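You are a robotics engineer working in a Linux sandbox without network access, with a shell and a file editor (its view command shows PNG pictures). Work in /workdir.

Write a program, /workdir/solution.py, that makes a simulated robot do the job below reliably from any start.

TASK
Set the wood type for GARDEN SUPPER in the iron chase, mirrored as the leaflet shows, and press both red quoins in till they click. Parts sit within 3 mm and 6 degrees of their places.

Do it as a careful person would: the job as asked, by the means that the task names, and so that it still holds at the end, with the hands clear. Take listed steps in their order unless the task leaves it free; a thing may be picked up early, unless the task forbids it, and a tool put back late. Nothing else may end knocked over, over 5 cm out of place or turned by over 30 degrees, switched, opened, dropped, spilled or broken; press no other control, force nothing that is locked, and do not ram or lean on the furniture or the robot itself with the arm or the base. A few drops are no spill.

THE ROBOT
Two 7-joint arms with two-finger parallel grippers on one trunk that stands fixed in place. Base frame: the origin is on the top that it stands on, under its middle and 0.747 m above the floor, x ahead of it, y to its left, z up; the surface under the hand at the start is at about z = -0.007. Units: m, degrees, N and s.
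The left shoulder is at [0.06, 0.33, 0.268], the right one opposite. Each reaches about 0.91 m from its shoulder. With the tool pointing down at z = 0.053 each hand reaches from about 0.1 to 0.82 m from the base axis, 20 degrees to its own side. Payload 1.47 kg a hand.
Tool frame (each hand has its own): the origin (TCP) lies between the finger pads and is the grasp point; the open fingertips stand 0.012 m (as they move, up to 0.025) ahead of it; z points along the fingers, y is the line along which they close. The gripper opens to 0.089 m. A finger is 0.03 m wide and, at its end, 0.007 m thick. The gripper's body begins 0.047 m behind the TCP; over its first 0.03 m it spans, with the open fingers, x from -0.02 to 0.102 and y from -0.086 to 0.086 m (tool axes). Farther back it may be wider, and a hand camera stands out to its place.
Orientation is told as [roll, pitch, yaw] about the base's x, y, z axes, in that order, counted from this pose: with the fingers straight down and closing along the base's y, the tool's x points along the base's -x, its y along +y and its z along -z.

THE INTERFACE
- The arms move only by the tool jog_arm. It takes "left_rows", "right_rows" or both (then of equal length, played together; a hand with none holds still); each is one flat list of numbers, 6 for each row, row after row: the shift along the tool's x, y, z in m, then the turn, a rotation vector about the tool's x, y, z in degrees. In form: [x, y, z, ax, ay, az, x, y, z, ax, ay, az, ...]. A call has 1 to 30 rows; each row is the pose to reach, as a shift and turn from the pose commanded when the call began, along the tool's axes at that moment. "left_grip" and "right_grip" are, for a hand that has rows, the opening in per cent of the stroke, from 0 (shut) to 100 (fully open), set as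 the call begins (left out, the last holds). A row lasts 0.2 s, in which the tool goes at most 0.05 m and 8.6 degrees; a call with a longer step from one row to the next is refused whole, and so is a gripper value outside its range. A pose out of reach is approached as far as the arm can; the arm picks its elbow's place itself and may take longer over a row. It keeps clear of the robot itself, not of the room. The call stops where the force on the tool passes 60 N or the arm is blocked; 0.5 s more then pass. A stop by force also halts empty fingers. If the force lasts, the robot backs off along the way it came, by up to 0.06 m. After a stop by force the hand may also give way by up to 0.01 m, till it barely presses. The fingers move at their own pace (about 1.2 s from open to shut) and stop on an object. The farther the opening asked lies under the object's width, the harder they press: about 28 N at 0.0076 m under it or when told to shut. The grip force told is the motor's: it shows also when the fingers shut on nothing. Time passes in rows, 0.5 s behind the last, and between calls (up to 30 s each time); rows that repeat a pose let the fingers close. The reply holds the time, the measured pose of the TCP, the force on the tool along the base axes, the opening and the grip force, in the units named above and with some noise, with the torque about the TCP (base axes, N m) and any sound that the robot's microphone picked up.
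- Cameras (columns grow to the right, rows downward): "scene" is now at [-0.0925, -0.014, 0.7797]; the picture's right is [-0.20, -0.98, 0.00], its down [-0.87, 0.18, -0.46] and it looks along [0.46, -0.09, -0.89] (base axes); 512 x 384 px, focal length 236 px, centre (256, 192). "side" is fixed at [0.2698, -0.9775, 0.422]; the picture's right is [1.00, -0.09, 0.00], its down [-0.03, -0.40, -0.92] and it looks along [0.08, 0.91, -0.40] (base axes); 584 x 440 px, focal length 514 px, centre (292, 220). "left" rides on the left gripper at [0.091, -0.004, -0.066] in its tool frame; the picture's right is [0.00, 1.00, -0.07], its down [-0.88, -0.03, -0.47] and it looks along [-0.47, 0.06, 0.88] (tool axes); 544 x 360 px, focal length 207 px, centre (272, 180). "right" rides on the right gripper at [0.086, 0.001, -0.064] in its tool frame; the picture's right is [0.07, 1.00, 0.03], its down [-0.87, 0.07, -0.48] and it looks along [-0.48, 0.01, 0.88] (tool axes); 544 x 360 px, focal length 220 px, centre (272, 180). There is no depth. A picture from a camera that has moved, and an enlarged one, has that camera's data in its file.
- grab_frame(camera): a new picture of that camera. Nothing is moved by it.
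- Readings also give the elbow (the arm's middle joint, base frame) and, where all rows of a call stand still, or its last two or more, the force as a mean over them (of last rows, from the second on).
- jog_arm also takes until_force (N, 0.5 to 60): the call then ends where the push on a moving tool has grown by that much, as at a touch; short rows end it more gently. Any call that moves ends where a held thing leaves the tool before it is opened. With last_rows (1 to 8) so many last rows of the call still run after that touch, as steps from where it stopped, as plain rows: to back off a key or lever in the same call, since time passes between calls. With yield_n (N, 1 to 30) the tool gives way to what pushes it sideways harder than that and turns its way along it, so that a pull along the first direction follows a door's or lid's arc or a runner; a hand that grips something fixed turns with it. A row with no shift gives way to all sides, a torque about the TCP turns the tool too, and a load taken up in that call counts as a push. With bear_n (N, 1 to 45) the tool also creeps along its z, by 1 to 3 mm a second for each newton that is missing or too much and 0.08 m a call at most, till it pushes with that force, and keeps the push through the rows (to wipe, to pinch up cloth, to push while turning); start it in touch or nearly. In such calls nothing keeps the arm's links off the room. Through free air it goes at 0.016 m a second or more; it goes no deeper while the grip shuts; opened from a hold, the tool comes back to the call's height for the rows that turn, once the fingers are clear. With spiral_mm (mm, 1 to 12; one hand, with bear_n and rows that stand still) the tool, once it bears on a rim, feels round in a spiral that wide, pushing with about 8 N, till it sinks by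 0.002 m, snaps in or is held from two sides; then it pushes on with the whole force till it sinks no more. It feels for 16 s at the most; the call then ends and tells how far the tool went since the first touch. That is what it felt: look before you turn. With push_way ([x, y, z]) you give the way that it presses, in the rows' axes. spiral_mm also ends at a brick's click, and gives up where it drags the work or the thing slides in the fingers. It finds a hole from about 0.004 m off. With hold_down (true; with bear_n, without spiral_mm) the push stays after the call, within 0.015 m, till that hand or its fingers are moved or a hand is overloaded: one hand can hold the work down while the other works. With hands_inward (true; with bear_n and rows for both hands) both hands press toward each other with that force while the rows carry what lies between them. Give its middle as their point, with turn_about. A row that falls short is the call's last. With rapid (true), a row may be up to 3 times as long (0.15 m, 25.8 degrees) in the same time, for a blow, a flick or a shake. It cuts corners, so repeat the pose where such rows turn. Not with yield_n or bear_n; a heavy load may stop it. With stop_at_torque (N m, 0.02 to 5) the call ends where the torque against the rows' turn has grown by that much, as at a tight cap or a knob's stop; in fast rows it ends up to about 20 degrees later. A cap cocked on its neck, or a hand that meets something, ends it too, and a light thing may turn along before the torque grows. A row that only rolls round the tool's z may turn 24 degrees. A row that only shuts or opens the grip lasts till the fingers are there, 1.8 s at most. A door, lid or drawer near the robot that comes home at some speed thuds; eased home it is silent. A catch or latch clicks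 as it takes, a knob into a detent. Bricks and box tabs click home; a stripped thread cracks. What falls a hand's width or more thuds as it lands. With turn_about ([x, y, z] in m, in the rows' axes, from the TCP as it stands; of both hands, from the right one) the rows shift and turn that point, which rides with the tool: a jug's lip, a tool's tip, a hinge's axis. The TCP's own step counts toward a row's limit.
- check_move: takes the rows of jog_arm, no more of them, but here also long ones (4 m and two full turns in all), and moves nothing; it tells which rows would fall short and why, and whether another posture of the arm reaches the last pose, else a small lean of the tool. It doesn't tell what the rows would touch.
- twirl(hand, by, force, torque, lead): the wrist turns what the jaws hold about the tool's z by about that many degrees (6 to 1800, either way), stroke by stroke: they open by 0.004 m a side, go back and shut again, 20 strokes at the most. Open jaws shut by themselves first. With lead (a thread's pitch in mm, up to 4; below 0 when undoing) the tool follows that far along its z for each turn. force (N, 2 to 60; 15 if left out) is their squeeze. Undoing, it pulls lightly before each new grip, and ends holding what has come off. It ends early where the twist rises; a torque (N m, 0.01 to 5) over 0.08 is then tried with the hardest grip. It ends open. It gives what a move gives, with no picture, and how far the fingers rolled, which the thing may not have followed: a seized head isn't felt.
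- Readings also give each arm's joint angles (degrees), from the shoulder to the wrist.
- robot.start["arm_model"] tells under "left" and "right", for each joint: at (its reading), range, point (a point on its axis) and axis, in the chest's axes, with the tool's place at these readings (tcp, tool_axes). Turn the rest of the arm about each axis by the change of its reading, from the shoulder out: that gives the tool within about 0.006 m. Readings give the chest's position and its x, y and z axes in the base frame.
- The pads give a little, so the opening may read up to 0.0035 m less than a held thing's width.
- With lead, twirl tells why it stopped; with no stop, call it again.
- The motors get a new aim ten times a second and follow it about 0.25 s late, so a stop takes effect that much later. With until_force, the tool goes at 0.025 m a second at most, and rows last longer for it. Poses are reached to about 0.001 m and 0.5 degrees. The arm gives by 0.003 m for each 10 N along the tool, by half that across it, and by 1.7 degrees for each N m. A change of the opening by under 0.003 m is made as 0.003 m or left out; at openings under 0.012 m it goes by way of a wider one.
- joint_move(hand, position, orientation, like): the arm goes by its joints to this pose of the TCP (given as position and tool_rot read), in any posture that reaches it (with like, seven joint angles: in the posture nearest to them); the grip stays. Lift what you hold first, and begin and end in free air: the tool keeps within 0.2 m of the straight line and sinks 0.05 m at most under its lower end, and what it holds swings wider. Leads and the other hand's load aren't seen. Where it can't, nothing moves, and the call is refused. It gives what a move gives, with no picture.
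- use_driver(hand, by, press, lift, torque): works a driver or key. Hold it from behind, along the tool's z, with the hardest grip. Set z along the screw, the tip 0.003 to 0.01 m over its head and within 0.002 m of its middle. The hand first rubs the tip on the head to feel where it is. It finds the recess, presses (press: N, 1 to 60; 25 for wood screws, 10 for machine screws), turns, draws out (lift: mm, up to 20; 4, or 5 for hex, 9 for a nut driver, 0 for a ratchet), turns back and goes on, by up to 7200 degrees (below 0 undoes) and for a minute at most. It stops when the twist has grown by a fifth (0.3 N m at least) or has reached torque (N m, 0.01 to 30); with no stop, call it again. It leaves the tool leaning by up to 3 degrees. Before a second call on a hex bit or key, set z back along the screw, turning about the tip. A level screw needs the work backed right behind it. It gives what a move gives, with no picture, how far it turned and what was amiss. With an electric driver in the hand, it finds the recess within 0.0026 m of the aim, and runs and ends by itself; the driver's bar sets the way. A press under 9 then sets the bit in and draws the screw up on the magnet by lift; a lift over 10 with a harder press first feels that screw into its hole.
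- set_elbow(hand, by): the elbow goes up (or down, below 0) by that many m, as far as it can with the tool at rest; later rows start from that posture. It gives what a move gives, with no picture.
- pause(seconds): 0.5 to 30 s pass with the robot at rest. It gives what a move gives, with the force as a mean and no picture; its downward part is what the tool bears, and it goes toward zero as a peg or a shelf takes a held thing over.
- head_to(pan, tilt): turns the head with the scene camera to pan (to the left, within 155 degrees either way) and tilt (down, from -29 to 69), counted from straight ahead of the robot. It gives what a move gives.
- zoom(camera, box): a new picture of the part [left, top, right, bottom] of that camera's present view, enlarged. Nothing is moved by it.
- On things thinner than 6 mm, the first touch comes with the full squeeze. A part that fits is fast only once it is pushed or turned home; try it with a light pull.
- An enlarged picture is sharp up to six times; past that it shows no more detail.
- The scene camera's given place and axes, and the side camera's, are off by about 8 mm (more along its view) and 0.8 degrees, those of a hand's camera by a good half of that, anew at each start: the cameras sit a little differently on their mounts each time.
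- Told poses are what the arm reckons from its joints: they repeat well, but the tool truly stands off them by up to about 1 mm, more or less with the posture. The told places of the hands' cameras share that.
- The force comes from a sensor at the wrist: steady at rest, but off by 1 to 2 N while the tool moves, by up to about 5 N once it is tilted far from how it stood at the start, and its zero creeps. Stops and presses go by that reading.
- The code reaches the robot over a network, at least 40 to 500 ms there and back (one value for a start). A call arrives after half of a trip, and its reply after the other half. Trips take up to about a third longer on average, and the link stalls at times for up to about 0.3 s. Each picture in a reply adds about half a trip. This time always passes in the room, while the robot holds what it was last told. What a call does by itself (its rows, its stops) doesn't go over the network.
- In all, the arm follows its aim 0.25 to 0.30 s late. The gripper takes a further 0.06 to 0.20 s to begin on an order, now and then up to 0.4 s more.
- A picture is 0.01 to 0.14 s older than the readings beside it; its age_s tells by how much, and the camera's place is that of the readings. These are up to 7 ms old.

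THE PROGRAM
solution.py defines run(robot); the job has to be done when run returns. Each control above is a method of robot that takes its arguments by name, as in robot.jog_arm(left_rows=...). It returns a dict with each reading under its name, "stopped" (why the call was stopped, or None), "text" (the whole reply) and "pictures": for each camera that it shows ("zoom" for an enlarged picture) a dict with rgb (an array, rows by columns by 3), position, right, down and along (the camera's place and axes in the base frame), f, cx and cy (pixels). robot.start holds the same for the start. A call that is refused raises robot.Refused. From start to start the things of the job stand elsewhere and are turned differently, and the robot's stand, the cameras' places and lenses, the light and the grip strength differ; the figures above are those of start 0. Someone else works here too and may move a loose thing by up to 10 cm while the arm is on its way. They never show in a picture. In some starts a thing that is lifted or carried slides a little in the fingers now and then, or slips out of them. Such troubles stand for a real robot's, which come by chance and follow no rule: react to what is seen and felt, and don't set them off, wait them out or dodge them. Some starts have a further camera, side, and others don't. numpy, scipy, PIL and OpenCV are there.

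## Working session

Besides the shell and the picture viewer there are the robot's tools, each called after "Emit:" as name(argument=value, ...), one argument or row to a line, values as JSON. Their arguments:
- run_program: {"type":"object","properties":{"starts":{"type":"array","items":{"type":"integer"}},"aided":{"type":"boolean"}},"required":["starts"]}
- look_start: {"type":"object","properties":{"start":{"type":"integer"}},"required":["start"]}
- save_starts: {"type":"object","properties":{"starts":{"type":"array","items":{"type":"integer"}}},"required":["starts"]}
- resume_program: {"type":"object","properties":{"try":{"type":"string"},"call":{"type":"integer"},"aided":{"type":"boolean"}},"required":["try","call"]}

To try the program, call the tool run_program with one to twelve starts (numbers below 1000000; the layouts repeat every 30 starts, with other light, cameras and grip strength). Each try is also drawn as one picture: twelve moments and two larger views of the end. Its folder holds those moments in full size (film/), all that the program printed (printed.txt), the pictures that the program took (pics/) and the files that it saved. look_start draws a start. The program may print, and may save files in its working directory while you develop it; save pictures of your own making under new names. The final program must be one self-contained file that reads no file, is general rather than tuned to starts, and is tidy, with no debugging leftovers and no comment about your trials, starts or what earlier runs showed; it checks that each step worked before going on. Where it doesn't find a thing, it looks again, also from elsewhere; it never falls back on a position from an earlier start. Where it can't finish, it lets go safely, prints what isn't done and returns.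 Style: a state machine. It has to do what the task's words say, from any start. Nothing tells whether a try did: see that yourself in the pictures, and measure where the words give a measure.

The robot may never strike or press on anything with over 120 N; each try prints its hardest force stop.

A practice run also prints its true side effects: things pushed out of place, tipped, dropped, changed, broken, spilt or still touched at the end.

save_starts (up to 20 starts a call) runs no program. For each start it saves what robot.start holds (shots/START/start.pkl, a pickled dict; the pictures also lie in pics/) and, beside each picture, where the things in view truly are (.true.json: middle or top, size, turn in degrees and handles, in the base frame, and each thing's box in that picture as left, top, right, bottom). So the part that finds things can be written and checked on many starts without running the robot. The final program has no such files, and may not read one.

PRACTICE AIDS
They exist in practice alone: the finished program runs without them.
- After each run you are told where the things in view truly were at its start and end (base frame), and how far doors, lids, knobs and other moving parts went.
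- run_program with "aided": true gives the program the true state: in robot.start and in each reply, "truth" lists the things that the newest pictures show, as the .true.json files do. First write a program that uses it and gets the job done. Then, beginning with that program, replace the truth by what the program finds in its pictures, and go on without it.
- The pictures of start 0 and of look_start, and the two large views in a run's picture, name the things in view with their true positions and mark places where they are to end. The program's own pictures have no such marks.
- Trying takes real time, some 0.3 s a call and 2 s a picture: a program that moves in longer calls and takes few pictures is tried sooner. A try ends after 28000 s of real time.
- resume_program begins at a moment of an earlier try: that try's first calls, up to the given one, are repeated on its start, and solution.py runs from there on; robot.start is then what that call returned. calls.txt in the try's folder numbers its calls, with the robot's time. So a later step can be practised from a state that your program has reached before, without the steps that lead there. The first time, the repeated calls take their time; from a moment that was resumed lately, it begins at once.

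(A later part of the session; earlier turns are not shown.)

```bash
    def carry(self):
        """Brings the part over its slot, and sees how it sits in the fingers and where the chase is."""
        grasp, arm = self.grasp, self.grasp.arm
        arrived = self.bench.travel(arm, self.tool_at(SIDE_GAP, -SIDE_GAP, 0.036), grasp.load)
        self.check_hold()
        if not arrived:
            self.failed_grasps.append((arm, grasp.tool))
            return self.put_aside
        if not self.measure_grip():
            return self.put_aside
        before = self.bench.chase
        if not self.track_chase(arm) or apart(before, self.bench.chase) > 0.01:
            return self.put_aside
        return {"strip": self.set_strip, "quoin": self.set_quoin}.get(self.slot.kind, self.set_block)

    def put_aside(self):
        """Puts the held part down on a free spot, to take it anew from there."""
        grasp, arm = self.grasp, self.grasp.arm
        if grasp.rest is None:
            grasp.rest = np.eye(4)
        for pose in itertools.islice(resting_places(self.bench, grasp, self.overview), 6):
            tool = pose @ grasp.grip
            arrived = self.bench.travel(arm, shift(z=0.035) @ tool, grasp.load) and arm.reaches(tool)
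            self.check_hold()
            if arrived:
                arm.move(shift(z=8 * MM) @ tool, **LOWER) or arm.move(shift(z=-6 * MM) @ tool, **TOUCH)
                self.check_hold()
                self.part = Part(grasp.shape, arm.pose @ inv(grasp.grip), 1.0, grasp.part.faced)
                self.bench.loose.append(self.part)
                self.release(12 * MM)
                return self.inspect
        raise CannotFinish("no free spot to put a part down")

    def recover(self):
        """Looks for a part that has slipped out, under the hand."""
        arm, self.holding = self.grasp.arm, False
        pose = arm.pose @ inv(self.grasp.grip)
        arm.move(shift(z=0.04) @ arm.aim)
        arm.set_opening(STROKE)
        self.part = Part(self.grasp.shape, placed(pose, (*pose[:2, 3], self.bench.table + 0.015)), 1.0)
        return self.inspect

    def set_block(self):
        """Lowers a block beside its place and slides it up to its neighbour; a row's last one slides over the wall."""
        slot, arm = self.slot, self.grasp.arm
        low = max(1.2 * MM, slot.rim + 1 * MM - self.fingertips()[:, 2].min())
        height = self.bench.chase_shape.height + 2.5 * MM if slot.ends_row else low
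        gap = -SIDE_GAP if slot.row else -2 * MM
        if not self.lower(SIDE_GAP, gap, height):
            return self.back_out
        x = self.slide_left(gap, max(height, self.held_offset()[2] + 0.3 * MM))
        if x is None:
            return self.back_out
        for ease in (0.9 * MM, 0.2 * MM, 1.6 * MM):
            arm.move(self.tool_at(x + ease * (1 if slot.ends_row else 0.5), gap, height))
            if not slot.ends_row or self.lower(x + ease, gap, low):
                return self.leave_part()
        return self.back_out

    def set_strip(self):
        """Dips one end of a strip in and up to the wall, then lowers the other, a finger's room off the row."""
        slot, arm, wall = self.slot, self.grasp.arm, self.bench.chase_shape.height
        by_wall = slot.row == len(ROWS) - 2
        gap = -16.3 * MM * self.bench.scale if by_wall else -RIB_THICKNESS - 2 * SIDE_GAP
        low = wall + 0.8 * MM - self.fingertips()[:, 2].min() if by_wall else 1 * MM
        if not self.lower(SIDE_GAP, gap, wall, pitch=-5):
            return self.back_out
        x = self.slide_left(gap, wall, pitch=-5)
        if x is None:
            return self.back_out
        for ease in (1.1 * MM, 0.4 * MM, 1.8 * MM):
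            arm.move(self.tool_at(x + ease, gap, wall, -5))
            stopped = arm.move(self.tool_at(x + ease, gap, max(low, 4 * MM)), self.tool_at(x + ease, gap, low), **TOUCH)
            self.check_hold()
            if not stopped or self.held_offset()[2] < wall - 3.5 * MM:
                return self.leave_part()
        return self.back_out

    def set_quoin(self):
        """Lowers a quoin between the last strip and the wall, and pushes it as hard as the grip allows."""
        arm, heard = self.grasp.arm, len(self.link.sounds)
        for y in np.array([0.6, -0.3, 1.5, -1.2, 2.4]) * MM:
            arm.move(self.tool_at(0, y, self.slot.rim + 4 * MM), **LOWER)
            if self.lower(0, y, 4 * MM):
                break
            arm.move(shift(z=3 * MM) @ arm.aim)
        else:
            return self.back_out
        arm.move(self.tool_at(0, y, -8 * MM), step=1 * MM, until_force=14)
        self.check_hold()
        arm.move(shift(z=-0.5 * MM) @ arm.pose)
        self.slot.clicked = self.clicked_since(heard)
        return self.leave_part()

    def back_out(self):
        """Lifts a part that would not go in, and checks what is set so far."""
        arm = self.grasp.arm
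        arm.move(shift(z=0.035) @ arm.aim, step=0.01)
        self.check_hold()
        return self.put_aside

    def check_part(self):
        """Sees that the part stands where it was left."""
        slot, bench = self.slot, self.bench
        view = self.grasp.arm.camera.close_up(slot.shape.bounds.grown(0.015).moved(bench.chase @ slot.filled).corners())
        if not self.sits(slot, [view], slot.filled) and not self.sits(slot, self.views_of(slot), slot.filled):
            self.part = Part(slot.shape, bench.chase @ slot.filled, 1.0)
            slot.filled = None
            return self.inspect
        if slot.kind == "quoin":
            return self.choose if slot.clicked else self.press_quoin
        if slot.kind == "strip" or (slot.ends_row and slot.row == len(ROWS) - 3):
            return self.close_up_row
        return self.choose

    def close_up_row(self):
        """Pushes the newest row, and all behind it, up to the far wall."""
        row = [slot for slot in self.bench.slots if slot.row == self.slot.row]
        for pair in zip(row[::2], row[1::2] or row):
            if not any(self.push(pair) for _ in range(3)):
                raise CannotFinish(f"{pair[0]} can't be pushed home")
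        for slot in self.bench.slots:
            if slot.row <= self.slot.row:
                slot.filled = slot.pose
        self.grasp.arm.set_opening(STROKE)
        return self.choose

    def press_quoin(self):
        """Presses on the quoin with the shut fingers till it clicks."""
        slot, arm = self.slot, self.grasp.arm
        for force in (25, 47, 52):
            heard, top = len(self.link.sounds), apply(slot.pose, (0, -2 * MM, slot.shape.half[2]))
            tool = self.point_at(arm, top + (0, 0, 8 * MM))
            arm.move(shift(z=-12 * MM) @ tool, **TOUCH)
            arm.move(shift(z=-20 * MM) @ arm.aim, step=1 * MM, until_force=force)
            arm.move(shift(z=0.03) @ tool, step=0.01)
            if self.clicked_since(heard):
                slot.clicked = True
                break
        arm.set_opening(STROKE)
        return self.choose

    def review(self):
        """Looks over the finished forme."""
        for row in range(len(ROWS)):
            slots = [slot for slot in self.bench.slots if slot.row == row]
            views = self.views_of(*slots)
            for slot in slots:
                if not self.sits(slot, views, slot.pose):
                    slot.filled = None
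        return None

    # ------------------------------------------------------------ looking

    def spot_chase(self):
        """The chase's rough pose, from the scene camera."""
        level = self.bench.table + 3 * MM
        for x, y in itertools.product((0.32, 0.2, 0.45), (0, -0.15, 0.15, -0.3, 0.3)):
            view = self.scene.close_up(Box(shift(x, y), (0.18, 0.22, 0)).corners())
            pose = find_chase(view, self.bench.chase_shape, level, self.bench.contents())
            if pose is not None:
                return placed(levelled(pose), view.on_level(view.project(pose[:3, 3]), level))
        raise CannotFinish("the chase was not found")

    def calibrate_hand(self, arm):
        """Sets the mount of a hand's camera and the chase's pose from views of the chase; returns its size."""
        bench = self.bench
        for _ in range(3):
            views = []
            for yaw, height, lean, aside in CALIBRATION_VIEWS:
                pose = turn(z=yaw_of(bench.chase) + 90 + yaw) @ DOWN @ turn(y=lean)
                camera = pose @ arm.camera.on_carrier
                eye = bench.chase[:3, 3] + camera[:3, 2] * (0.7, 0.7, 1) * height / camera[2, 2] + pose[:3, 1] * aside
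                pose = placed(pose, eye - camera[:3, 3])
                if bench.clearance(pose, hand_spheres(arm.opening), bench.fixtures) > 0.03 and bench.travel(arm, pose):
                    views.append(arm.camera.close_up(Box(bench.chase, (0.115, 0.115, 0.01)).corners()))
            found = calibrate(views, bench.chase_shape, bench.chase[2, 3])
            if found and found[2] > 0.7:
                bench.chase, size, _, arm.camera.mount = found
                return size
            bench.park_all()
            bench.chase = self.spot_chase()
        raise CannotFinish(f"the {arm.name} camera does not show the chase clearly")

    def calibrate_scene(self):
        bench = self.bench
        view = self.scene.close_up(Box(bench.chase, (0.13, 0.13, 0)).corners())
        seen = find_chase(view, bench.chase_shape, bench.chase[2, 3])
        if seen is not None:
            view.mount = inv(view.told) @ shift(*(bench.chase - seen)[:3, 3]) @ view.told
            fit_edges([view], bench.chase_shape, bench.chase, 3 * MM, (0, 0, 0, 0, 0, 0.2, 0, 8, 8, 12, 0.8, 0.8, 0.8))
            self.scene.mount = view.mount

    def track_chase(self, arm):
        """Updates the chase's pose from the hand's camera; returns whether it was seen."""
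        bench = self.bench
        view = arm.camera.close_up(bench.chase_shape.bounds.grown(0.01).moved(bench.chase).corners())
        view.screens.append(self.grasp.load.grown(2 * MM).moved(arm.pose))
        screens = [box.grown(1.5 * MM).moved(bench.chase) for box in bench.contents()]
        pose, share = fit_edges([view], bench.chase_shape, bench.chase, 2 * MM, (2, 2, 0.3, 0, 0, 1), screens)
        if share < 0.5:
            pose = find_chase(view, bench.chase_shape, bench.chase[2, 3], bench.contents())
        if pose is not None:
            bench.chase = levelled(pose)
        return pose is not None

    def note(self, parts):
        """Enters sightings of loose parts in place of older ones; returns those that can be real."""
        bench = self.bench
        parts = [part for part in parts if part.box.corners()[:, 2].min() > bench.table - 0.012 and not any(
            box.distance(part.pose[:3, 3]) < 0 for box in bench.forme() + bench.fixtures
            + [bench.chase_shape.plate.grown(3 * MM).moved(bench.chase)])]
        bench.loose = parts + [old for old in bench.loose if not any(old.coincides(new) for new in parts)]
        return parts

    def survey(self):
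        """Looks over the whole bench with the scene camera."""
        bench, parts = self.bench, []
        bench.park_all()
        self.overview = self.scene.close_up(Box(shift(0.33), (0.22, 0.5, 0)).corners())
        for x, y in itertools.product((0.07, 0.27, 0.48), (0.4, 0.16, -0.08, -0.32, -0.54)):
            parts += find_parts([self.scene.close_up(Box(shift(x, y), (0.135, 0.17, 0)).corners())], bench.table, bench.scale)
        self.note(distinct(parts))

    def ways_to_search(self):
        """First what the arms hide from the scene camera, then that camera again, then all the bench by hand."""
        hidden = [arm.shoulder[:2] + (x, y * arm.side) for x, y in ((0.14, 0), (0.1, 0.15), (0.04, -0.14)) for arm in self.arms]
        everywhere = list(itertools.product((0.15, 0.31, 0.47), np.arange(-0.54, 0.5, 0.16)))
        for point in hidden:
            yield partial(self.look_around, point)
        yield self.survey
        for point in everywhere:
            yield partial(self.look_around, point)
        for point in everywhere * (self.slot.kind in GLYPHS):
            yield partial(self.look_for_tumbled, self.slot.shape, point)

    def look_around(self, point):
        """Looks down on the surroundings of a point with a hand's camera."""
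        bench = self.bench
        spot = Box(shift(*point[:2], bench.table), (0.02, 0.02, 0))
        view = bench.look(bench.arms_for(spot.pose[:3, 3]), spot, (0, 0, 0.28), 0.15)
        found = find_parts([view], bench.table, bench.scale) if view else []
        return self.note([part for part in found if part.credible])

    def view_pair(self, box, margin, like=None):
        """Two close-ups of a box, from either side of its x axis."""
        across, arms = levelled(box.pose)[:3, 1] * 0.06, self.bench.arms_for(box.pose[:3, 3])
        sides = sorted((across, -across), key=lambda way: norm(box.pose[:3, 3] + way - arms[0].pose[:3, 3]))
        views = [self.bench.look(arms, box, way + (0, 0, 0.17), margin, like) for way in sides]
        return [view for view in views if view]

    def look_closely(self, expected):
        """The part at or near a sighting, as two close views show it; None if nothing is there."""
        bench = self.bench
        for _ in range(2):
            bench.loose = [part for part in bench.loose if part is not expected]
            views = self.view_pair(expected.box, 0.04)
            strips = [expected.pose] * (expected.kind == "strip")
            for ground in self.grounds_near(expected.pose) if len(views) == 2 else ():
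                near = [part for part in self.note(find_parts(views, ground, bench.scale, strips))
                        if apart(part.pose, expected.pose) < (0.05 if part.kind == expected.kind else 0.012)]
                if near:
                    return self.turn_up(min(near, key=lambda part: apart(part.pose, expected.pose)))
            moved = best_of(part for part in self.look_around(expected.pose[:3, 3]) if part.kind == expected.kind)
            if moved is None:
                break
            expected = moved
        if expected.shape.relief and expected.credible:
            return self.look_for_tumbled(expected.shape, expected.pose[:3, 3])
        return None

    def grounds_near(self, pose):
        """The levels on which a part near that pose can lie."""
        bench = self.bench
        near = bench.chase_shape.bounds.moved(bench.chase).distance(pose[:3, 3]) < 0.02
        return [bench.table] + [bench.chase[2, 3] + height for height in (0, 10 * MM, 20 * MM)] * int(near)

    def side_views(self, pose, margin):
        """Slanting views of a place from four sides."""
        spot = Box(levelled(pose), (0.01, 0.01, 0))
        for quarter in range(4):
            way = apply(turn(z=yaw_of(pose) + 90 + 90 * quarter), (0.13, 0, 0.15))
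            view = self.bench.look(self.bench.arms_for(pose[:3, 3]), spot, way, margin)
            if view:
                yield view

    def turn_up(self, part):
        """Settles on which face a part lies, and squares it up if it is all but level."""
        if not part.faced:
            faces = [part.pose @ turn(x=angle) for angle in (0, 90, 180, 270)]
            views = list(self.side_views(part.pose, 0.04))
            seen = best_of(fit_part(views, part.shape, face, 2.5 * MM, (3, 3, 3, 5, 5, 5))
                           for face in faces if any(stripe_seen(view, part.shape, face) for view in views))
            part.pose, part.faced = (seen.pose, True) if seen else (min(faces, key=lambda face: face[2, 2]), False)
        frame = resting_frames(part.pose)[0]
        if (part.pose @ frame)[2, 2] > np.cos(np.radians(1.5 if part.kind == "strip" else 4)):
            part.pose = levelled(part.pose @ frame) @ inv(frame)
        return part

    def look_for_tumbled(self, shape, point):
        bench, pose = self.bench, shift(*point[:2], self.bench.table + 0.012)
        views = list(self.side_views(pose, 0.09))
        grounds = sorted({*self.grounds_near(pose), bench.table + 6 * MM})
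        part = find_tumbled(views, [shape], point, 0.08, grounds, bench.things()[1:]) if len(views) > 1 else None
        return next(iter(self.note([part] * bool(part))), None)

    def views_of(self, *slots):
        corners = np.vstack([slot.shape.bounds.moved(slot.pose).corners() for slot in slots])
        return self.view_pair(Box.between(corners.min(axis=0), corners.max(axis=0)).moved(self.bench.chase), 0.012)

    def sits(self, slot, views, where):
        """Whether the views show a slot's part at that pose in the chase."""
        bench = self.bench
        if not views:
            return False
        loose = (3, 3, 2, 4, 4, 4) if len(views) > 1 else (3, 3, 0, 0, 0, 4)
        screens = [box.grown(-0.5 * MM) for box in bench.forme(without=slot)]
        seen = fit_part(views, slot.shape, bench.chase @ slot.filled, 2.5 * MM, loose, screens)
        pose = inv(bench.chase) @ seen.pose
        return (seen.score > (0.6 if slot.shape.relief else 0.4) and norm((pose - where)[:3, 3]) < 3 * MM
                and angle_between(pose, where) < 6)

    def measure_grip(self):
        """Sees how the part sits in the fingers; returns whether it can be set from that grip."""
        grasp, arm, slot = self.grasp, self.grasp.arm, self.slot
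        view = arm.camera.close_up(grasp.load.grown(0.012).moved(arm.pose).corners())
        view.told, view.screens = inv(arm.pose) @ view.told, finger_screens(arm.opening)
        good, seen = (0.8 if grasp.shape.relief else 0.75), None
        for x, z, pitch in sorted(grid((0, -4, 4, -8, 8), (0, -3, 3), (0, -8, 8)), key=norm):
            guess = shift(x * MM, 0, z * MM + 0.02) @ turn(y=pitch) @ shift(z=-0.02) @ inv(grasp.grip)
            seen = best_of([seen, fit_part([view], grasp.shape, guess, 3 * MM, (4, 1, 3, 1, 6, 1))])
            if seen.score > good:
                break
        if seen.score < good - 0.2:
            return False
        grasp.grip = inv(seen.pose)
        tips = self.fingertips()
        overhang = slot.column > 0 and slot.shape.relief and tips[:, 0].min() < 0.5 * MM - slot.shape.half[0]
        too_deep = tips[:, 2].min() < slot.rim - {"strip": 6.5 * MM, "quoin": 2 * MM}.get(slot.kind, 2.5 * MM)
        return not overhang and not too_deep and grasp.grip[2, 2] < -np.cos(np.radians(10))

    # ------------------------------------------------------------ moving in the chase

    def tool_at(self, x, y, z, pitch=0.0):
        """The tool's pose that holds the part that far off its slot."""
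        return self.bench.chase @ shift(x, y, z) @ self.slot.pose @ turn(y=pitch) @ self.grasp.grip

    def held_offset(self):
        """How far the held part is off its slot."""
        return (inv(self.bench.chase) @ self.grasp.arm.pose @ inv(self.grasp.grip) - self.slot.pose)[:3, 3]

    def fingertips(self):
        """The corners of the fingertips, from the middle of the held part's foot."""
        grasp = self.grasp
        corners = grid((-FINGER_HALF_WIDTH, FINGER_HALF_WIDTH), (-grasp.width / 2, grasp.width / 2), [tip_length(grasp.width)])
        return apply(grasp.grip, corners) + (0, 0, grasp.shape.half[2])

    def check_hold(self):
        arm = self.grasp.arm
        if not arm.squeezes or arm.opening < self.grasp.width - 4 * MM:
            raise Slipped

    def lower(self, x, y, z, pitch=0.0):
        """Lowers the held part straight down to that offset from its slot; returns whether it got there."""
        arm = self.grasp.arm
        arm.move(self.tool_at(x, y, self.held_offset()[2], pitch), self.tool_at(x, y, z, pitch), **LOWER)
        self.check_hold()
        return self.held_offset()[2] < z + 2.5 * MM

    def slide_left(self, y, z, pitch=0.0):
        """Slides the held part left till it touches; returns its offset there, or None if that is no likely place."""
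        arm = self.grasp.arm
        for lift in (0, 1.2 * MM):
            touched = arm.move(self.tool_at(-6 * MM, y, z + lift, pitch), **TOUCH)
            self.check_hold()
            x = self.held_offset()[0]
            if x < 1.2 * MM:
                return x if touched else None
            arm.move(self.tool_at(x + 1 * MM, y, z + 1.2 * MM, pitch))
        return None

    def release(self, by):
        """Opens the fingers by that much and draws the hand back."""
        arm, self.holding = self.grasp.arm, False
        arm.set_opening(arm.opening + by)
        arm.move(arm.aim @ shift(z=-0.02), shift(z=0.02) @ arm.aim @ shift(z=-0.03), step=0.008)
        arm.set_opening(STROKE)

    def leave_part(self):
        self.slot.filled = shift(*self.held_offset()[:2]) @ self.slot.pose
        self.release(RELEASE)
        return self.check_part

    def point_at(self, arm, point):
        """Brings the nearly shut fingertips over a point of the chase, broad side to the rows; returns the pose there."""
        poses = [self.bench.chase @ shift(*point) @ turn(z=yaw) @ DOWN @ shift(z=-tip_length(0.002)) for yaw in (0, 180)]
        if arm.opening > 5 * MM:
            arm.set_opening(2 * MM)
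        for pose in sorted(poses, key=lambda pose: angle_between(pose, arm.pose)):
            if self.bench.travel(arm, placed(pose, (*pose[:2, 3], self.bench.chase[2, 3] + 0.06))):
                return pose
        raise CannotFinish("the hand does not get over the chase")

    def push(self, slots):
        """Pushes the parts of these slots away from the seats with a fingertip; returns whether they are home."""
        bench, arm = self.bench, self.grasp.arm
        half = slots[0].shape.half[1]
        thickness = 1 * MM + (TIP_THICKNESS if slots[0].kind == "strip" else RIB_THICKNESS)
        x = np.mean([slot.filled[0, 3] for slot in slots])
        start = min(slot.filled[1, 3] for slot in slots) - half - thickness - 4 * MM
        home = slots[0].pose[1, 3] - half - thickness
        tool = self.point_at(arm, (x, start, 7 * MM))
        arm.move(shift(z=7 * MM) @ tool, **LOWER) or arm.move(tool, step=1 * MM, until_force=1.5)
        way = bench.chase[:3, 1]
        arm.move(shift(*way * (home - start - 3 * MM)) @ arm.aim, step=2 * MM, until_force=5)
        arm.move(shift(*way * 8 * MM) @ arm.aim, step=1 * MM, until_force=3.5)
        reached = apply(inv(bench.chase), arm.pose[:3, 3])[1] - home
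        back = shift(*way * -4 * MM) @ arm.aim
        arm.move(back, shift(z=0.04) @ back, step=0.01)
        return -1.5 * MM < reached < 3.5 * MM

    def clicked_since(self, count):
        """Whether the last telling sound since so many were heard was a catch taking."""
        telling = re.findall("snap|click|pop", " ".join(self.link.sounds[count:]))
        return bool(telling) and telling[-1] != "pop"

    # ------------------------------------------------------------ ending

    def let_go(self):
        """Puts down what is held."""
        if self.holding:
            try:
                self.put_aside()
            except Slipped:
                pass
            except CannotFinish:
                self.grasp.arm.move(shift(z=-0.15) @ self.grasp.arm.aim, **LOWER)
                self.release(RELEASE)

    def report(self):
        slots = self.bench.slots
        undone = [f"{slot} is not in its place" for slot in slots if slot.filled is None]
        undone += [f"{slot} has not clicked" for slot in slots if slot.kind == "quoin" and not slot.clicked]
        if undone or not slots:
            print("Not done: " + ("; ".join(undone) or "no type is set"))
        else:
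            print("Done: the type is set and both quoins have clicked.")


def run(robot):
    Job(robot).run()
EOF
python3 - <<'EOF'
s=open('src/a_base.py').read()
s=s.replace("import itertools\nfrom functools import lru_cache\n","import copy\nimport itertools\nimport re\nfrom functools import lru_cache, partial\n")
open('src/a_base.py','w').write(s)
s=open('src/c_view.py').read()
s=s.replace("    return *split_size(pose), share\n","    return *split_size(pose), share, views[0].mount\n").replace('''    """Sets the mount of the camera that took these views of the chase.

    Returns the chase's pose, its size against the shape's and the share of its edges found, or None.''','''    """Works out the mount of the camera that took these views of the chase.

    Returns the chase's pose, its size against the shape's, the share of its edges found and the mount; or None.''')
open('src/c_view.py','w').write(s)
s=open('src/d_find.py').read()
s=s.replace('''    def coincides(''','''    @property
    def credible(self):
        return self.score > 0.7

    def coincides(''')
open('src/d_find.py','w').write(s)
EOF
cat > dev/tail.py <<'EOF'


# ================================================================ development tracing (not in the final program)
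import time, pickle, traceback, functools
np.set_printoptions(precision=1, suppress=True, linewidth=200)
J = None; NCALL = [0]; TRUTH = []
def P(*a): print('%d|%.0f' % (NCALL[0], J.link.readings['clock'] if J else 0), *a)
def tk(t):
    k = t['name'].replace('letter ', '').replace(' block', '').replace('spacing ', ''); return k.upper() if len(k) == 1 else k
def desc(p):
    if p is None: return 'None'
    s = '%s %.2f %s yaw%.0f tilt%.0f%s' % (p.kind, p.score, (p.pose[:3, 3] * 1e3).round().astype(int), yaw_of(p.pose), np.degrees(np.arccos(np.clip(p.pose[2, 2], -1, 1))), '' if p.faced else ' UNFACED')
    T = [t for t in J.link.readings.get('truth') or [] if tk(t) == p.kind and norm(np.array(t['centre']) - p.pose[:3, 3]) < .03]
    if T: s += ' err%s y%.0f T%d' % ((p.box.pose[:3, 3] - T[0]['centre']) * 1e3, wrap(2 * (yaw_of(p.pose) - T[0]['yaw'])) / 2 if p.shape.reversible else wrap(yaw_of(p.pose) - T[0]['yaw']), T[0]['tilt'])
    return s
def hook(cls, name, after, before=None):
    f = getattr(cls, name)
    @functools.wraps(f)
    def g(self, *a, **k):
        b = before(self, *a) if before else None
        r = f(self, *a, **k); after(self, r, b, *a, **k); return r
    setattr(cls, name, g)
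def _call(s, r, b, control, **k):
    NCALL[0] += 1
    if r.get('stopped') and 'as much as was asked' not in r['stopped']: P('  STOP', control, r['stopped'][:150])
    for l in r['text'].splitlines():
        if l.startswith('heard'): P('  HEARD', l)
        if 'short' in l: P('  SHORT', control, l[:170])
hook(Link, 'call', _call)
def _view(s, v, b, pic):
    v.id = NCALL[0]
    META[v.id] = dict(mount=v.mount, screens=[(x.pose, x.half) for x in v.screens], pic={k: x for k, x in pic.items() if k != 'rgb'})
    cv2.imwrite('v%04d.png' % v.id, np.asarray(pic['rgb'])[:, :, ::-1])
META = {}
hook(Camera, '_view', _view)
def ch(s): return '%s %.2f' % (s.bench.chase[:3, 3] * 1e3, yaw_of(s.bench.chase))
def F(s): return s.bench.chase[:3, :3].T @ s.grasp.arm.force
hook(Job, 'calibrate_hand', lambda s, r, b, a: P('cal', a.name, round(r, 4), ch(s)))
hook(Job, 'survey', lambda s, r, b: P('survey', '; '.join('%s %.2f (%.0f,%.0f)%s' % (p.kind, p.score, *p.pose[:2, 3] * 1e3, '' if p.upright else 'L') for p in s.bench.loose), 'leaflet', (s.bench.fixtures[-1].pose @ shift(-s.bench.fixtures[-1].half[0], 0, s.bench.fixtures[-1].half[2]))[:3, 3] * 1e3))
hook(Job, 'look_closely', lambda s, r, b, e: P('LOOK', s.slot, '->', desc(r)))
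hook(Job, 'look_around', lambda s, r, b, p: P('  around', np.array(p) * 1e3, [desc(x)[:24] for x in r]))
hook(Job, 'look_for_tumbled', lambda s, r, b, sh, p: P('  tumbled', np.array(p) * 1e3, desc(r)))
hook(Job, 'pick', lambda s, r, b: P('  pick', s.grasp.arm.name, 'cost %.1f lean %.0f open %.1f w %.1f/%.1f' % (s.grasp.cost, np.degrees(np.arccos(min(1, -s.grasp.tool[2, 2]))), (s.grasp.opening - s.grasp.width) * 500, s.grasp.arm.opening * 1e3, s.grasp.width * 1e3), '->', r.__name__))
hook(Job, 'measure_grip', lambda s, r, b: P('  grip', r, 'score %.2f' % max(FITS[b[1]:]), len(FITS) - b[1], (inv(s.grasp.grip) - inv(b[0]))[:3, 3] * 1e3, rotvec(inv(s.grasp.grip) @ b[0]), 'tip %.1f' % (s.fingertips()[:, 2].min() * 1e3)), lambda s: (s.grasp.grip, len(FITS)))
hook(Job, 'track_chase', lambda s, r, b, a: P('  chase', r, ch(s), 'share %.2f' % SHARES[-1]))
hook(Job, 'lower', lambda s, r, b, *a, **k: (not r or s.link.readings['stopped']) and P('  lower', r, np.array(a) * 1e3, s.held_offset() * 1e3, F(s)))
hook(Job, 'slide_left', lambda s, r, b, *a, **k: P('  slide', r is not None, s.held_offset() * 1e3, F(s)))
hook(Job, 'leave_part', lambda *a: None, lambda s: P('  leave', s.held_offset() * 1e3, F(s)))
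hook(Job, 'sits', lambda s, r, b, slot, v, w: P('  sits', slot.kind, r, '%.2f' % LAST[0].score, (inv(s.bench.chase) @ LAST[0].pose - slot.pose)[:3, 3] * 1e3, rotvec(inv(s.bench.chase) @ LAST[0].pose)))
MOVES = []
hook(Arm, 'move', lambda s, r, b, *a, **k: MOVES.append((s.pose, s.force, bool(r))))
hook(Job, 'push', lambda s, r, b, sl: P('  push', r, *['%s%s%s' % (apply(inv(s.bench.chase), m[0][:3, 3])[1:] * 1e3 - (1e3 * (sl[0].pose[1, 3] - sl[0].shape.half[1]), 24.4), (s.bench.chase[:3, :3].T @ m[1])[1:], '*' * m[2]) for m in MOVES[-4:-1]], round(s.grasp.arm.opening * 1e3, 1)))
hook(Bench, '_go', lambda s, r, b, arm, goal, load: r or P('  NOGO', arm.name, goal[:3, 3] * 1e3, arm.joints, arm.solve(goal)))
hook(Arm, 'swing', lambda s, r, b, p, q: P('  swing', r, b, q), lambda s, *a: s.joints)
for n in ('put_aside', 'recover', 'back_out', 'make_room', 'press_quoin', 'review'):
    hook(Job, n, lambda *a: None, lambda s, n=n: P('  ' + n.upper()))
FITS = []; LAST = [None]; SHARES = []
_fp = fit_part; _fe = fit_edges
def fit_part(*a, **k):
    r = _fp(*a, **k); FITS.append(r.score); LAST[0] = r; return r
def fit_edges(*a, **k):
    r = _fe(*a, **k); SHARES.append(r[1]); return r
def run(robot):
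    global J
    t0 = time.time(); J = Job(robot)
    f = Link.call
    def limited(s, *a, **k):
        if NCALL[0] > LIMIT: raise RuntimeError('call limit')
        return f(s, *a, **k)
    Link.call = limited
    try: J.run()
    except Exception: print(traceback.format_exc()[-1500:])
    finally:
        b = J.bench
        pickle.dump(dict(views=META, chase=b.chase, scale=b.scale, table=b.table), open('meta.pkl', 'wb'))
        print('real %.0f cpu %.0f' % (time.time() - t0, time.process_time()), 'set', sum(s.filled is not None for s in b.slots))
        print(' ' * 3000)
LIMIT = 1500
EOF
cat > mk.sh <<'EOF'
sh build.sh; cat dev/sol.py dev/tail.py > solution.py; python3 -c "import solution"
EOF
sh mk.sh; python3 dev/t_leaflet.py; df -h /workdir | tail -1
```

```text
1.03 32 #0 [ 0.255 -0.004 -0.008] -2 | 0.84 32 #1 [ 0.237  0.059 -0.008] 3 | 1.01 28 #2 [ 0.204 -0.012 -0.014] -5 | 1.0 32 #3 [ 0.233  0.022 -0.012] 5 | 0.99 28 #4 [ 0.212  0.018 -0.005] 2 | 0.85 30 #5 [ 0.255 -0.062 -0.008] -3 | 1.04 32 #6 [ 0.23  -0.014 -0.01 ] -7 | 0.99 35 #7 [ 0.176 -0.011 -0.006] 2 | 1.0 27 #8 [ 0.227 -0.009 -0.005] -3 | 0.83 29 #9 [ 0.221 -0.068 -0.007] -5 | 1.02 32 #10 [ 0.238 -0.042 -0.007] -1 | 1.0 26 #11 [ 0.241  0.047 -0.007] 6 | 1.01 32 #12 [ 0.245 -0.017 -0.004] -4 | 0.94 30 #13 [ 0.248  0.016 -0.008] 0 | 1.05 29 #14 [ 0.239  0.054 -0.011] -2 | 1.0 28 #15 [ 0.246  0.003 -0.006] -1 | 1.0 34 #16 [ 0.209 -0.02  -0.007] 1 | 1.01 28 #17 [ 0.254  0.022 -0.007] -1 | 0.86 28 #18 [ 0.233 -0.084 -0.011] 0 | 1.0 27 #19 [ 0.232 -0.005 -0.013] -4 | 1.0 28 #20 [ 0.252 -0.011 -0.011] 3 | 1.03 25 #21 [ 0.245 -0.002 -0.013] 4 | 1.0 31 #22 [ 0.236 -0.004 -0.006] -7 | 1.0 31 #23 [ 0.227 -0.003 -0.006] -2 | 0.93 24 #24 [ 0.241  0.014 -0.006] -5 | 1.02 31 #25 [ 0.259 -0.045 -0.008] -5 | 1.02 33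 #26 [ 0.222  0.028 -0.008] 5 | 1.01 32 #27 [ 0.242 -0.039 -0.011] -2 | 0.84 27 #28 [ 0.225 -0.016 -0.01 ] 2 | 1.0 32 #29 [ 0.231 -0.006 -0.007] 7 | /dev/vda        252G  1.9G   80G   3% /
```

Emit:
run_program(
  starts=[0],
  aided=true,
)

```text
start 0: the program ran to its end; ended at 642 s after 323 calls; force stops 0; side effects: pressed on wally- with the arm or base; picture: runs/016_start0/film.png
truly, at the start (base frame, m): iron chase middle [0.337, -0.085, 0.003], turned -89.0 degrees; letter g block middle [0.144, -0.077, 0.005], turned -43.0 degrees; letter a block middle [0.493, -0.171, 0.005], turned 142.0 degrees; letter r block middle [0.255, 0.049, 0.005], turned -20.0 degrees; letter d block middle [0.414, -0.443, 0.011], turned -99.0 degrees; letter e block middle [0.394, 0.234, 0.011], turned 82.0 degrees; letter n block middle [0.193, -0.163, 0.005], turned -107.0 degrees; spacing strip middle [0.354, -0.338, 0.005], turned 129.0 degrees; leaf block middle [0.493, -0.039, 0.005], turned 1.0 degrees; daisy block middle [0.167, -0.215, 0.005], turned 157.0 degrees; leaf block middle [0.331, 0.324, 0.011], turned -38.0 degrees; spacing strip middle [0.314, -0.389, 0.005], turned 142.0 degrees; letter s block middle [0.474, 0.081, 0.011], turned -146.0 degrees; letter u block middle [0.11, 0.08, 0.005], turned -3.0 degrees; letter p block middle [0.527, -0.383, 0.008], turned -85.0 degrees; letter p block middle [0.394, 0.177, 0.011], turned 101.0 degrees
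truly, at the end (base frame, m): iron chase middle [0.337, -0.085, 0.003], turned -89.0 degrees; letter g block middle [0.396, -0.144, 0.015], turned -89.0 degrees; letter a block middle [0.396, -0.118, 0.015], turned -89.0 degrees; letter r block middle [0.255, 0.049, 0.005], turned -20.0 degrees; letter d block middle [0.395, -0.069, 0.015], turned -89.0 degrees; letter e block middle [0.394, 0.234, 0.011], turned 82.0 degrees; letter n block middle [0.395, -0.023, 0.015], turned -89.0 degrees; spacing strip middle [0.354, -0.338, 0.005], turned 129.0 degrees; leaf block middle [0.493, -0.039, 0.005], turned 1.0 degrees; daisy block middle [0.167, -0.215, 0.005], turned 157.0 degrees; leaf block middle [0.331, 0.324, 0.011], turned -38.0 degrees; spacing strip middle [0.314, -0.389, 0.005], turned 142.0 degrees; letter s block middle [0.474, 0.081, 0.011], turned -146.0 degrees; letter u block middle [0.11, 0.08, 0.005], turned -3.0 degrees; letter p block middle [0.527, -0.383, 0.008], turned -85.0 degrees; letter p block middle [0.394, 0.177, 0.011], turned 101.0 degrees
```

```bash
cd /workdir && ls && wc -l src/*.py dev/tail.py && tail -c 9000 runs/016_start0/printed.txt | grep -v '^\s*$'
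```

```text
build.sh
dev
mk.sh
mont.py
pics
runs
shots
solution.py
src
start0
tools_truth.py
   131 src/a_base.py
   228 src/b_shapes.py
   303 src/c_view.py
   308 src/d_find.py
   221 src/e_arm.py
   185 src/f_room.py
   137 src/g_plan.py
   591 src/h_job.py
    78 dev/tail.py
  2182 total
  -9.9  36.7 -43.8]
147|315   grip True score 0.77 45 [ 0.8  0.2 -0.5] [ 0.2  0.6 -0.1] tip 11.2
148|315   chase True [336.8 -85.    2.9] -89.56 share 0.95
150|324   slide True [-1.1 -2.   0.8] [0.8 0.4 0.1]
151|325   leave [-1.1 -2.   0.8] [0.6 0.4 0. ]
155|331   sits E True 0.78 [-0.5 -2.   0. ] [ 0.   0.  -0.4]
161|339 LOOK D (row 1, place 3) -> D 0.90 [ 414 -443    9] yaw-99 tilt0 err[ 0.  -0.2 -0.4] y0 T0
168|352   pick right cost 1.0 lean 0 open 7.0 w 31.3/31.4 -> carry
171|356   grip True score 0.80 28 [-0.4  0.2 -0.1] [-0.3  0.3 -0.1] tip 11.5
172|356   chase True [336.9 -84.9   2.7] -89.55 share 0.98
174|364   slide True [-0.6 -1.7  0.6] [0.9 0.2 0.5]
175|366   leave [-0.6 -1.7  0.6] [0.8 0.3 0.4]
179|372   sits D True 0.83 [-0.8 -1.9  0. ] [0.  0.  0.3]
187|385 LOOK R (row 1, place 4) -> R 0.88 [430 283  11] yaw149 tilt0
194|399   pick left cost 1.1 lean 0 open 7.0 w 31.6/31.4 -> carry
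197|405   grip True score 0.78 45 [-0.2  0.1 -0.1] [-0.2  0.7 -0.9] tip 11.5
198|405   chase True [337.  -84.9   3.3] -89.43 share 0.87
200|414   slide True [-1.2 -2.9  1.3] [ 1.7  0.2 -0.3]
201|415   leave [-1.2 -2.9  1.2] [ 1.5 -0.   0.1]
205|420   sits R True 0.81 [-0.9 -2.7  0. ] [ 0.   0.  -1.1]
207|426   STOP jog_arm stopped in row 16 (left hand): the arm was blocked (forearm on something outside); the commanded pose is now the measured one
207|426   NOGO left [199.7 550.1 267.9] [ 71.6 -59.1 -45.  156.3 -38.1  75.6  96.3] [-120.8  -64.8   40.   143.7   35.6   93.8  -98.5]
212|435   STOP jog_arm stopped in row 3 (left hand): the arm was blocked (forearm on something outside); the commanded pose is now the measured one
212|435   NOGO left [199.7 550.1 267.9] [ 67.6 -57.1 -42.8 156.5 -35.8  74.3  92.3] [-120.8  -64.8   40.   143.7   35.6   93.8  -98.5]
215|438 LOOK A (row 1, place 5) -> A 0.89 [ 493 -172    5] yaw141 tilt0 err[ 0.5 -0.6  0.8] y-1 T0
217|443   STOP jog_arm stopped in row 4 (left hand): the arm was blocked; the commanded pose is now the measured one
217|443   NOGO left [199.7 550.1 267.9] [ 62.2 -59.  -42.8 154.6 -36.6  78.2  79.9] [-120.8  -64.8   40.   143.7   35.6   93.8  -98.5]
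224|455   pick right cost 0.9 lean 0 open 7.0 w 31.3/31.4 -> carry
226|457   STOP jog_arm stopped in row 3 (left hand): the arm was blocked (forearm on something outside); the commanded pose is now the measured one
226|457   NOGO left [199.7 550.1 267.9] [ 60.7 -59.4 -42.4 153.9 -36.2  78.8  75.6] [-120.8  -64.8   40.   143.7   35.6   93.8  -98.5]
229|463   grip True score 0.85 1 [ 0.2  0.2 -0.1] [-0.1  0.5  0.1] tip 11.6
230|463   chase True [337.  -84.8   2.9] -89.55 share 0.93
232|471   slide True [-2.  -2.1  0.8] [0.9 0.7 0. ]
233|472   leave [-2.  -2.1  0.8] [0.8 0.8 0.1]
237|478   sits A True 0.84 [-1.5 -2.   0. ] [0. 0. 0.]
239|481   STOP jog_arm stopped in row 3 (left hand): the arm was blocked (forearm on something outside); the commanded pose is now the measured one
239|481   NOGO left [199.7 550.1 267.9] [ 60.  -60.4 -42.6 152.9 -36.4  80.4  71.9] [-120.8  -64.8   40.   143.7   35.6   93.8  -98.5]
244|488   STOP jog_arm stopped in row 3 (left hand): the arm was blocked; the commanded pose is now the measured one
244|488   NOGO left [199.7 550.1 267.9] [ 57.  -60.6 -42.4 152.2 -35.8  80.7  66.9] [-120.8  -64.8   40.   143.7   35.6   93.8  -98.5]
247|492 LOOK G (row 1, place 6) -> G 0.84 [144 -78   4] yaw-45 tilt0 err[-0.1 -0.5  0.2] y-2 T0
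249|497   STOP jog_arm stopped in row 6 (left hand): the arm was blocked; the commanded pose is now the measured one
249|497   NOGO left [199.7 550.1 267.9] [ 50.  -69.9 -44.5 150.5 -41.3  91.9  47.2] [-120.8  -64.8   40.   143.7   35.6   93.8  -98.5]
256|508   pick right cost 0.8 lean 0 open 7.0 w 31.3/31.4 -> carry
258|511   STOP jog_arm stopped in row 4 (left hand): the arm was blocked (forearm on something outside); the commanded pose is now the measured one
258|511   NOGO left [199.7 550.1 267.9] [ 43.9 -70.  -43.4 150.3 -40.7  92.8  38.4] [-120.8  -64.8   40.   143.7   35.6   93.8  -98.5]
261|514   grip True score 0.82 1 [ 0.6 -0.2 -0.6] [ 0.1  0.1 -0.2] tip 11.1
262|514   chase True [337.  -84.8   2.9] -89.56 share 0.98
264|521   slide True [-3.  -2.7 13.1] [1.3 0.8 0.1]
266|524   leave [-1.9 -2.5  1. ] [-0.1  0.6  0.4]
270|530   sits G True 0.82 [-1.2 -2.3  0. ] [ 0.   0.  -0.3]
272|534   STOP jog_arm stopped in row 5 (left hand): the arm was blocked; the commanded pose is now the measured one
272|534   NOGO left [199.7 550.1 267.9] [ 37.3 -73.3 -43.6 148.3 -42.   96.9  26.1] [-120.8  -64.8   40.   143.7   35.6   93.8  -98.5]
280|543 LOOK strip (row 2, place 1) -> strip 0.94 [ 436 -369    5] yaw106 tilt0
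287|562   pick right cost 0.8 lean 0 open 7.0 w 14.9/14.7 -> carry
290|569   grip True score 0.87 1 [-1.4  0.3  1.1] [-0.1  0.  -0. ] tip 7.6
291|569   chase True [337.1 -84.9   2.8] -89.53 share 1.00
293|576   slide True [ -0.9 -21.4  10.4] [0.5 1.1 0. ]
295|581   leave [  0.4 -21.3   1.1] [-0.4  0.8  0.5]
299|586   sits strip True 0.98 [ -0.1 -21.6   0. ] [ 0.  0. -0.]
307|605   push False [-33.5   6.9][0.3 0.1] [-11.3   6.4][0.3 0.1] [-4.6  6.5][-1.3  0.2]* 2.8
314|621   push False [-33.6   7.2][0.9 0.2] [-10.7   6.6][0.3 0. ] [-4.3  6.5][-2.5  0. ] 2.8
321|636   push False [-33.7   7.1][0.8 0.1] [-11.6   7.1][0.7 0. ] [-4.7  7.2][-1.7  0.1]* 2.8
Stopped: strip (row 2, place 1) can't be pushed home
Not done: leaf (row 3, place 1) is not in its place; daisy (row 3, place 2) is not in its place; leaf (row 3, place 3) is not in its place; strip (row 4, place 1) is not in its place; R (row 5, place 1) is not in its place; E (row 5, place 2) is not in its place; P (row 5, place 3) is not in its place; P (row 5, place 4) is not in its place; U (row 5, place 5) is not in its place; S (row 5, place 6) is not in its place; strip (row 6, place 1) is not in its place; quoin (row 7, place 1) is not in its place; quoin (row 7, place 2) is not in its place; quoin (row 7, place 1) has not clicked; quoin (row 7, place 2) has not clicked
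real 522 cpu 97 set 7
```

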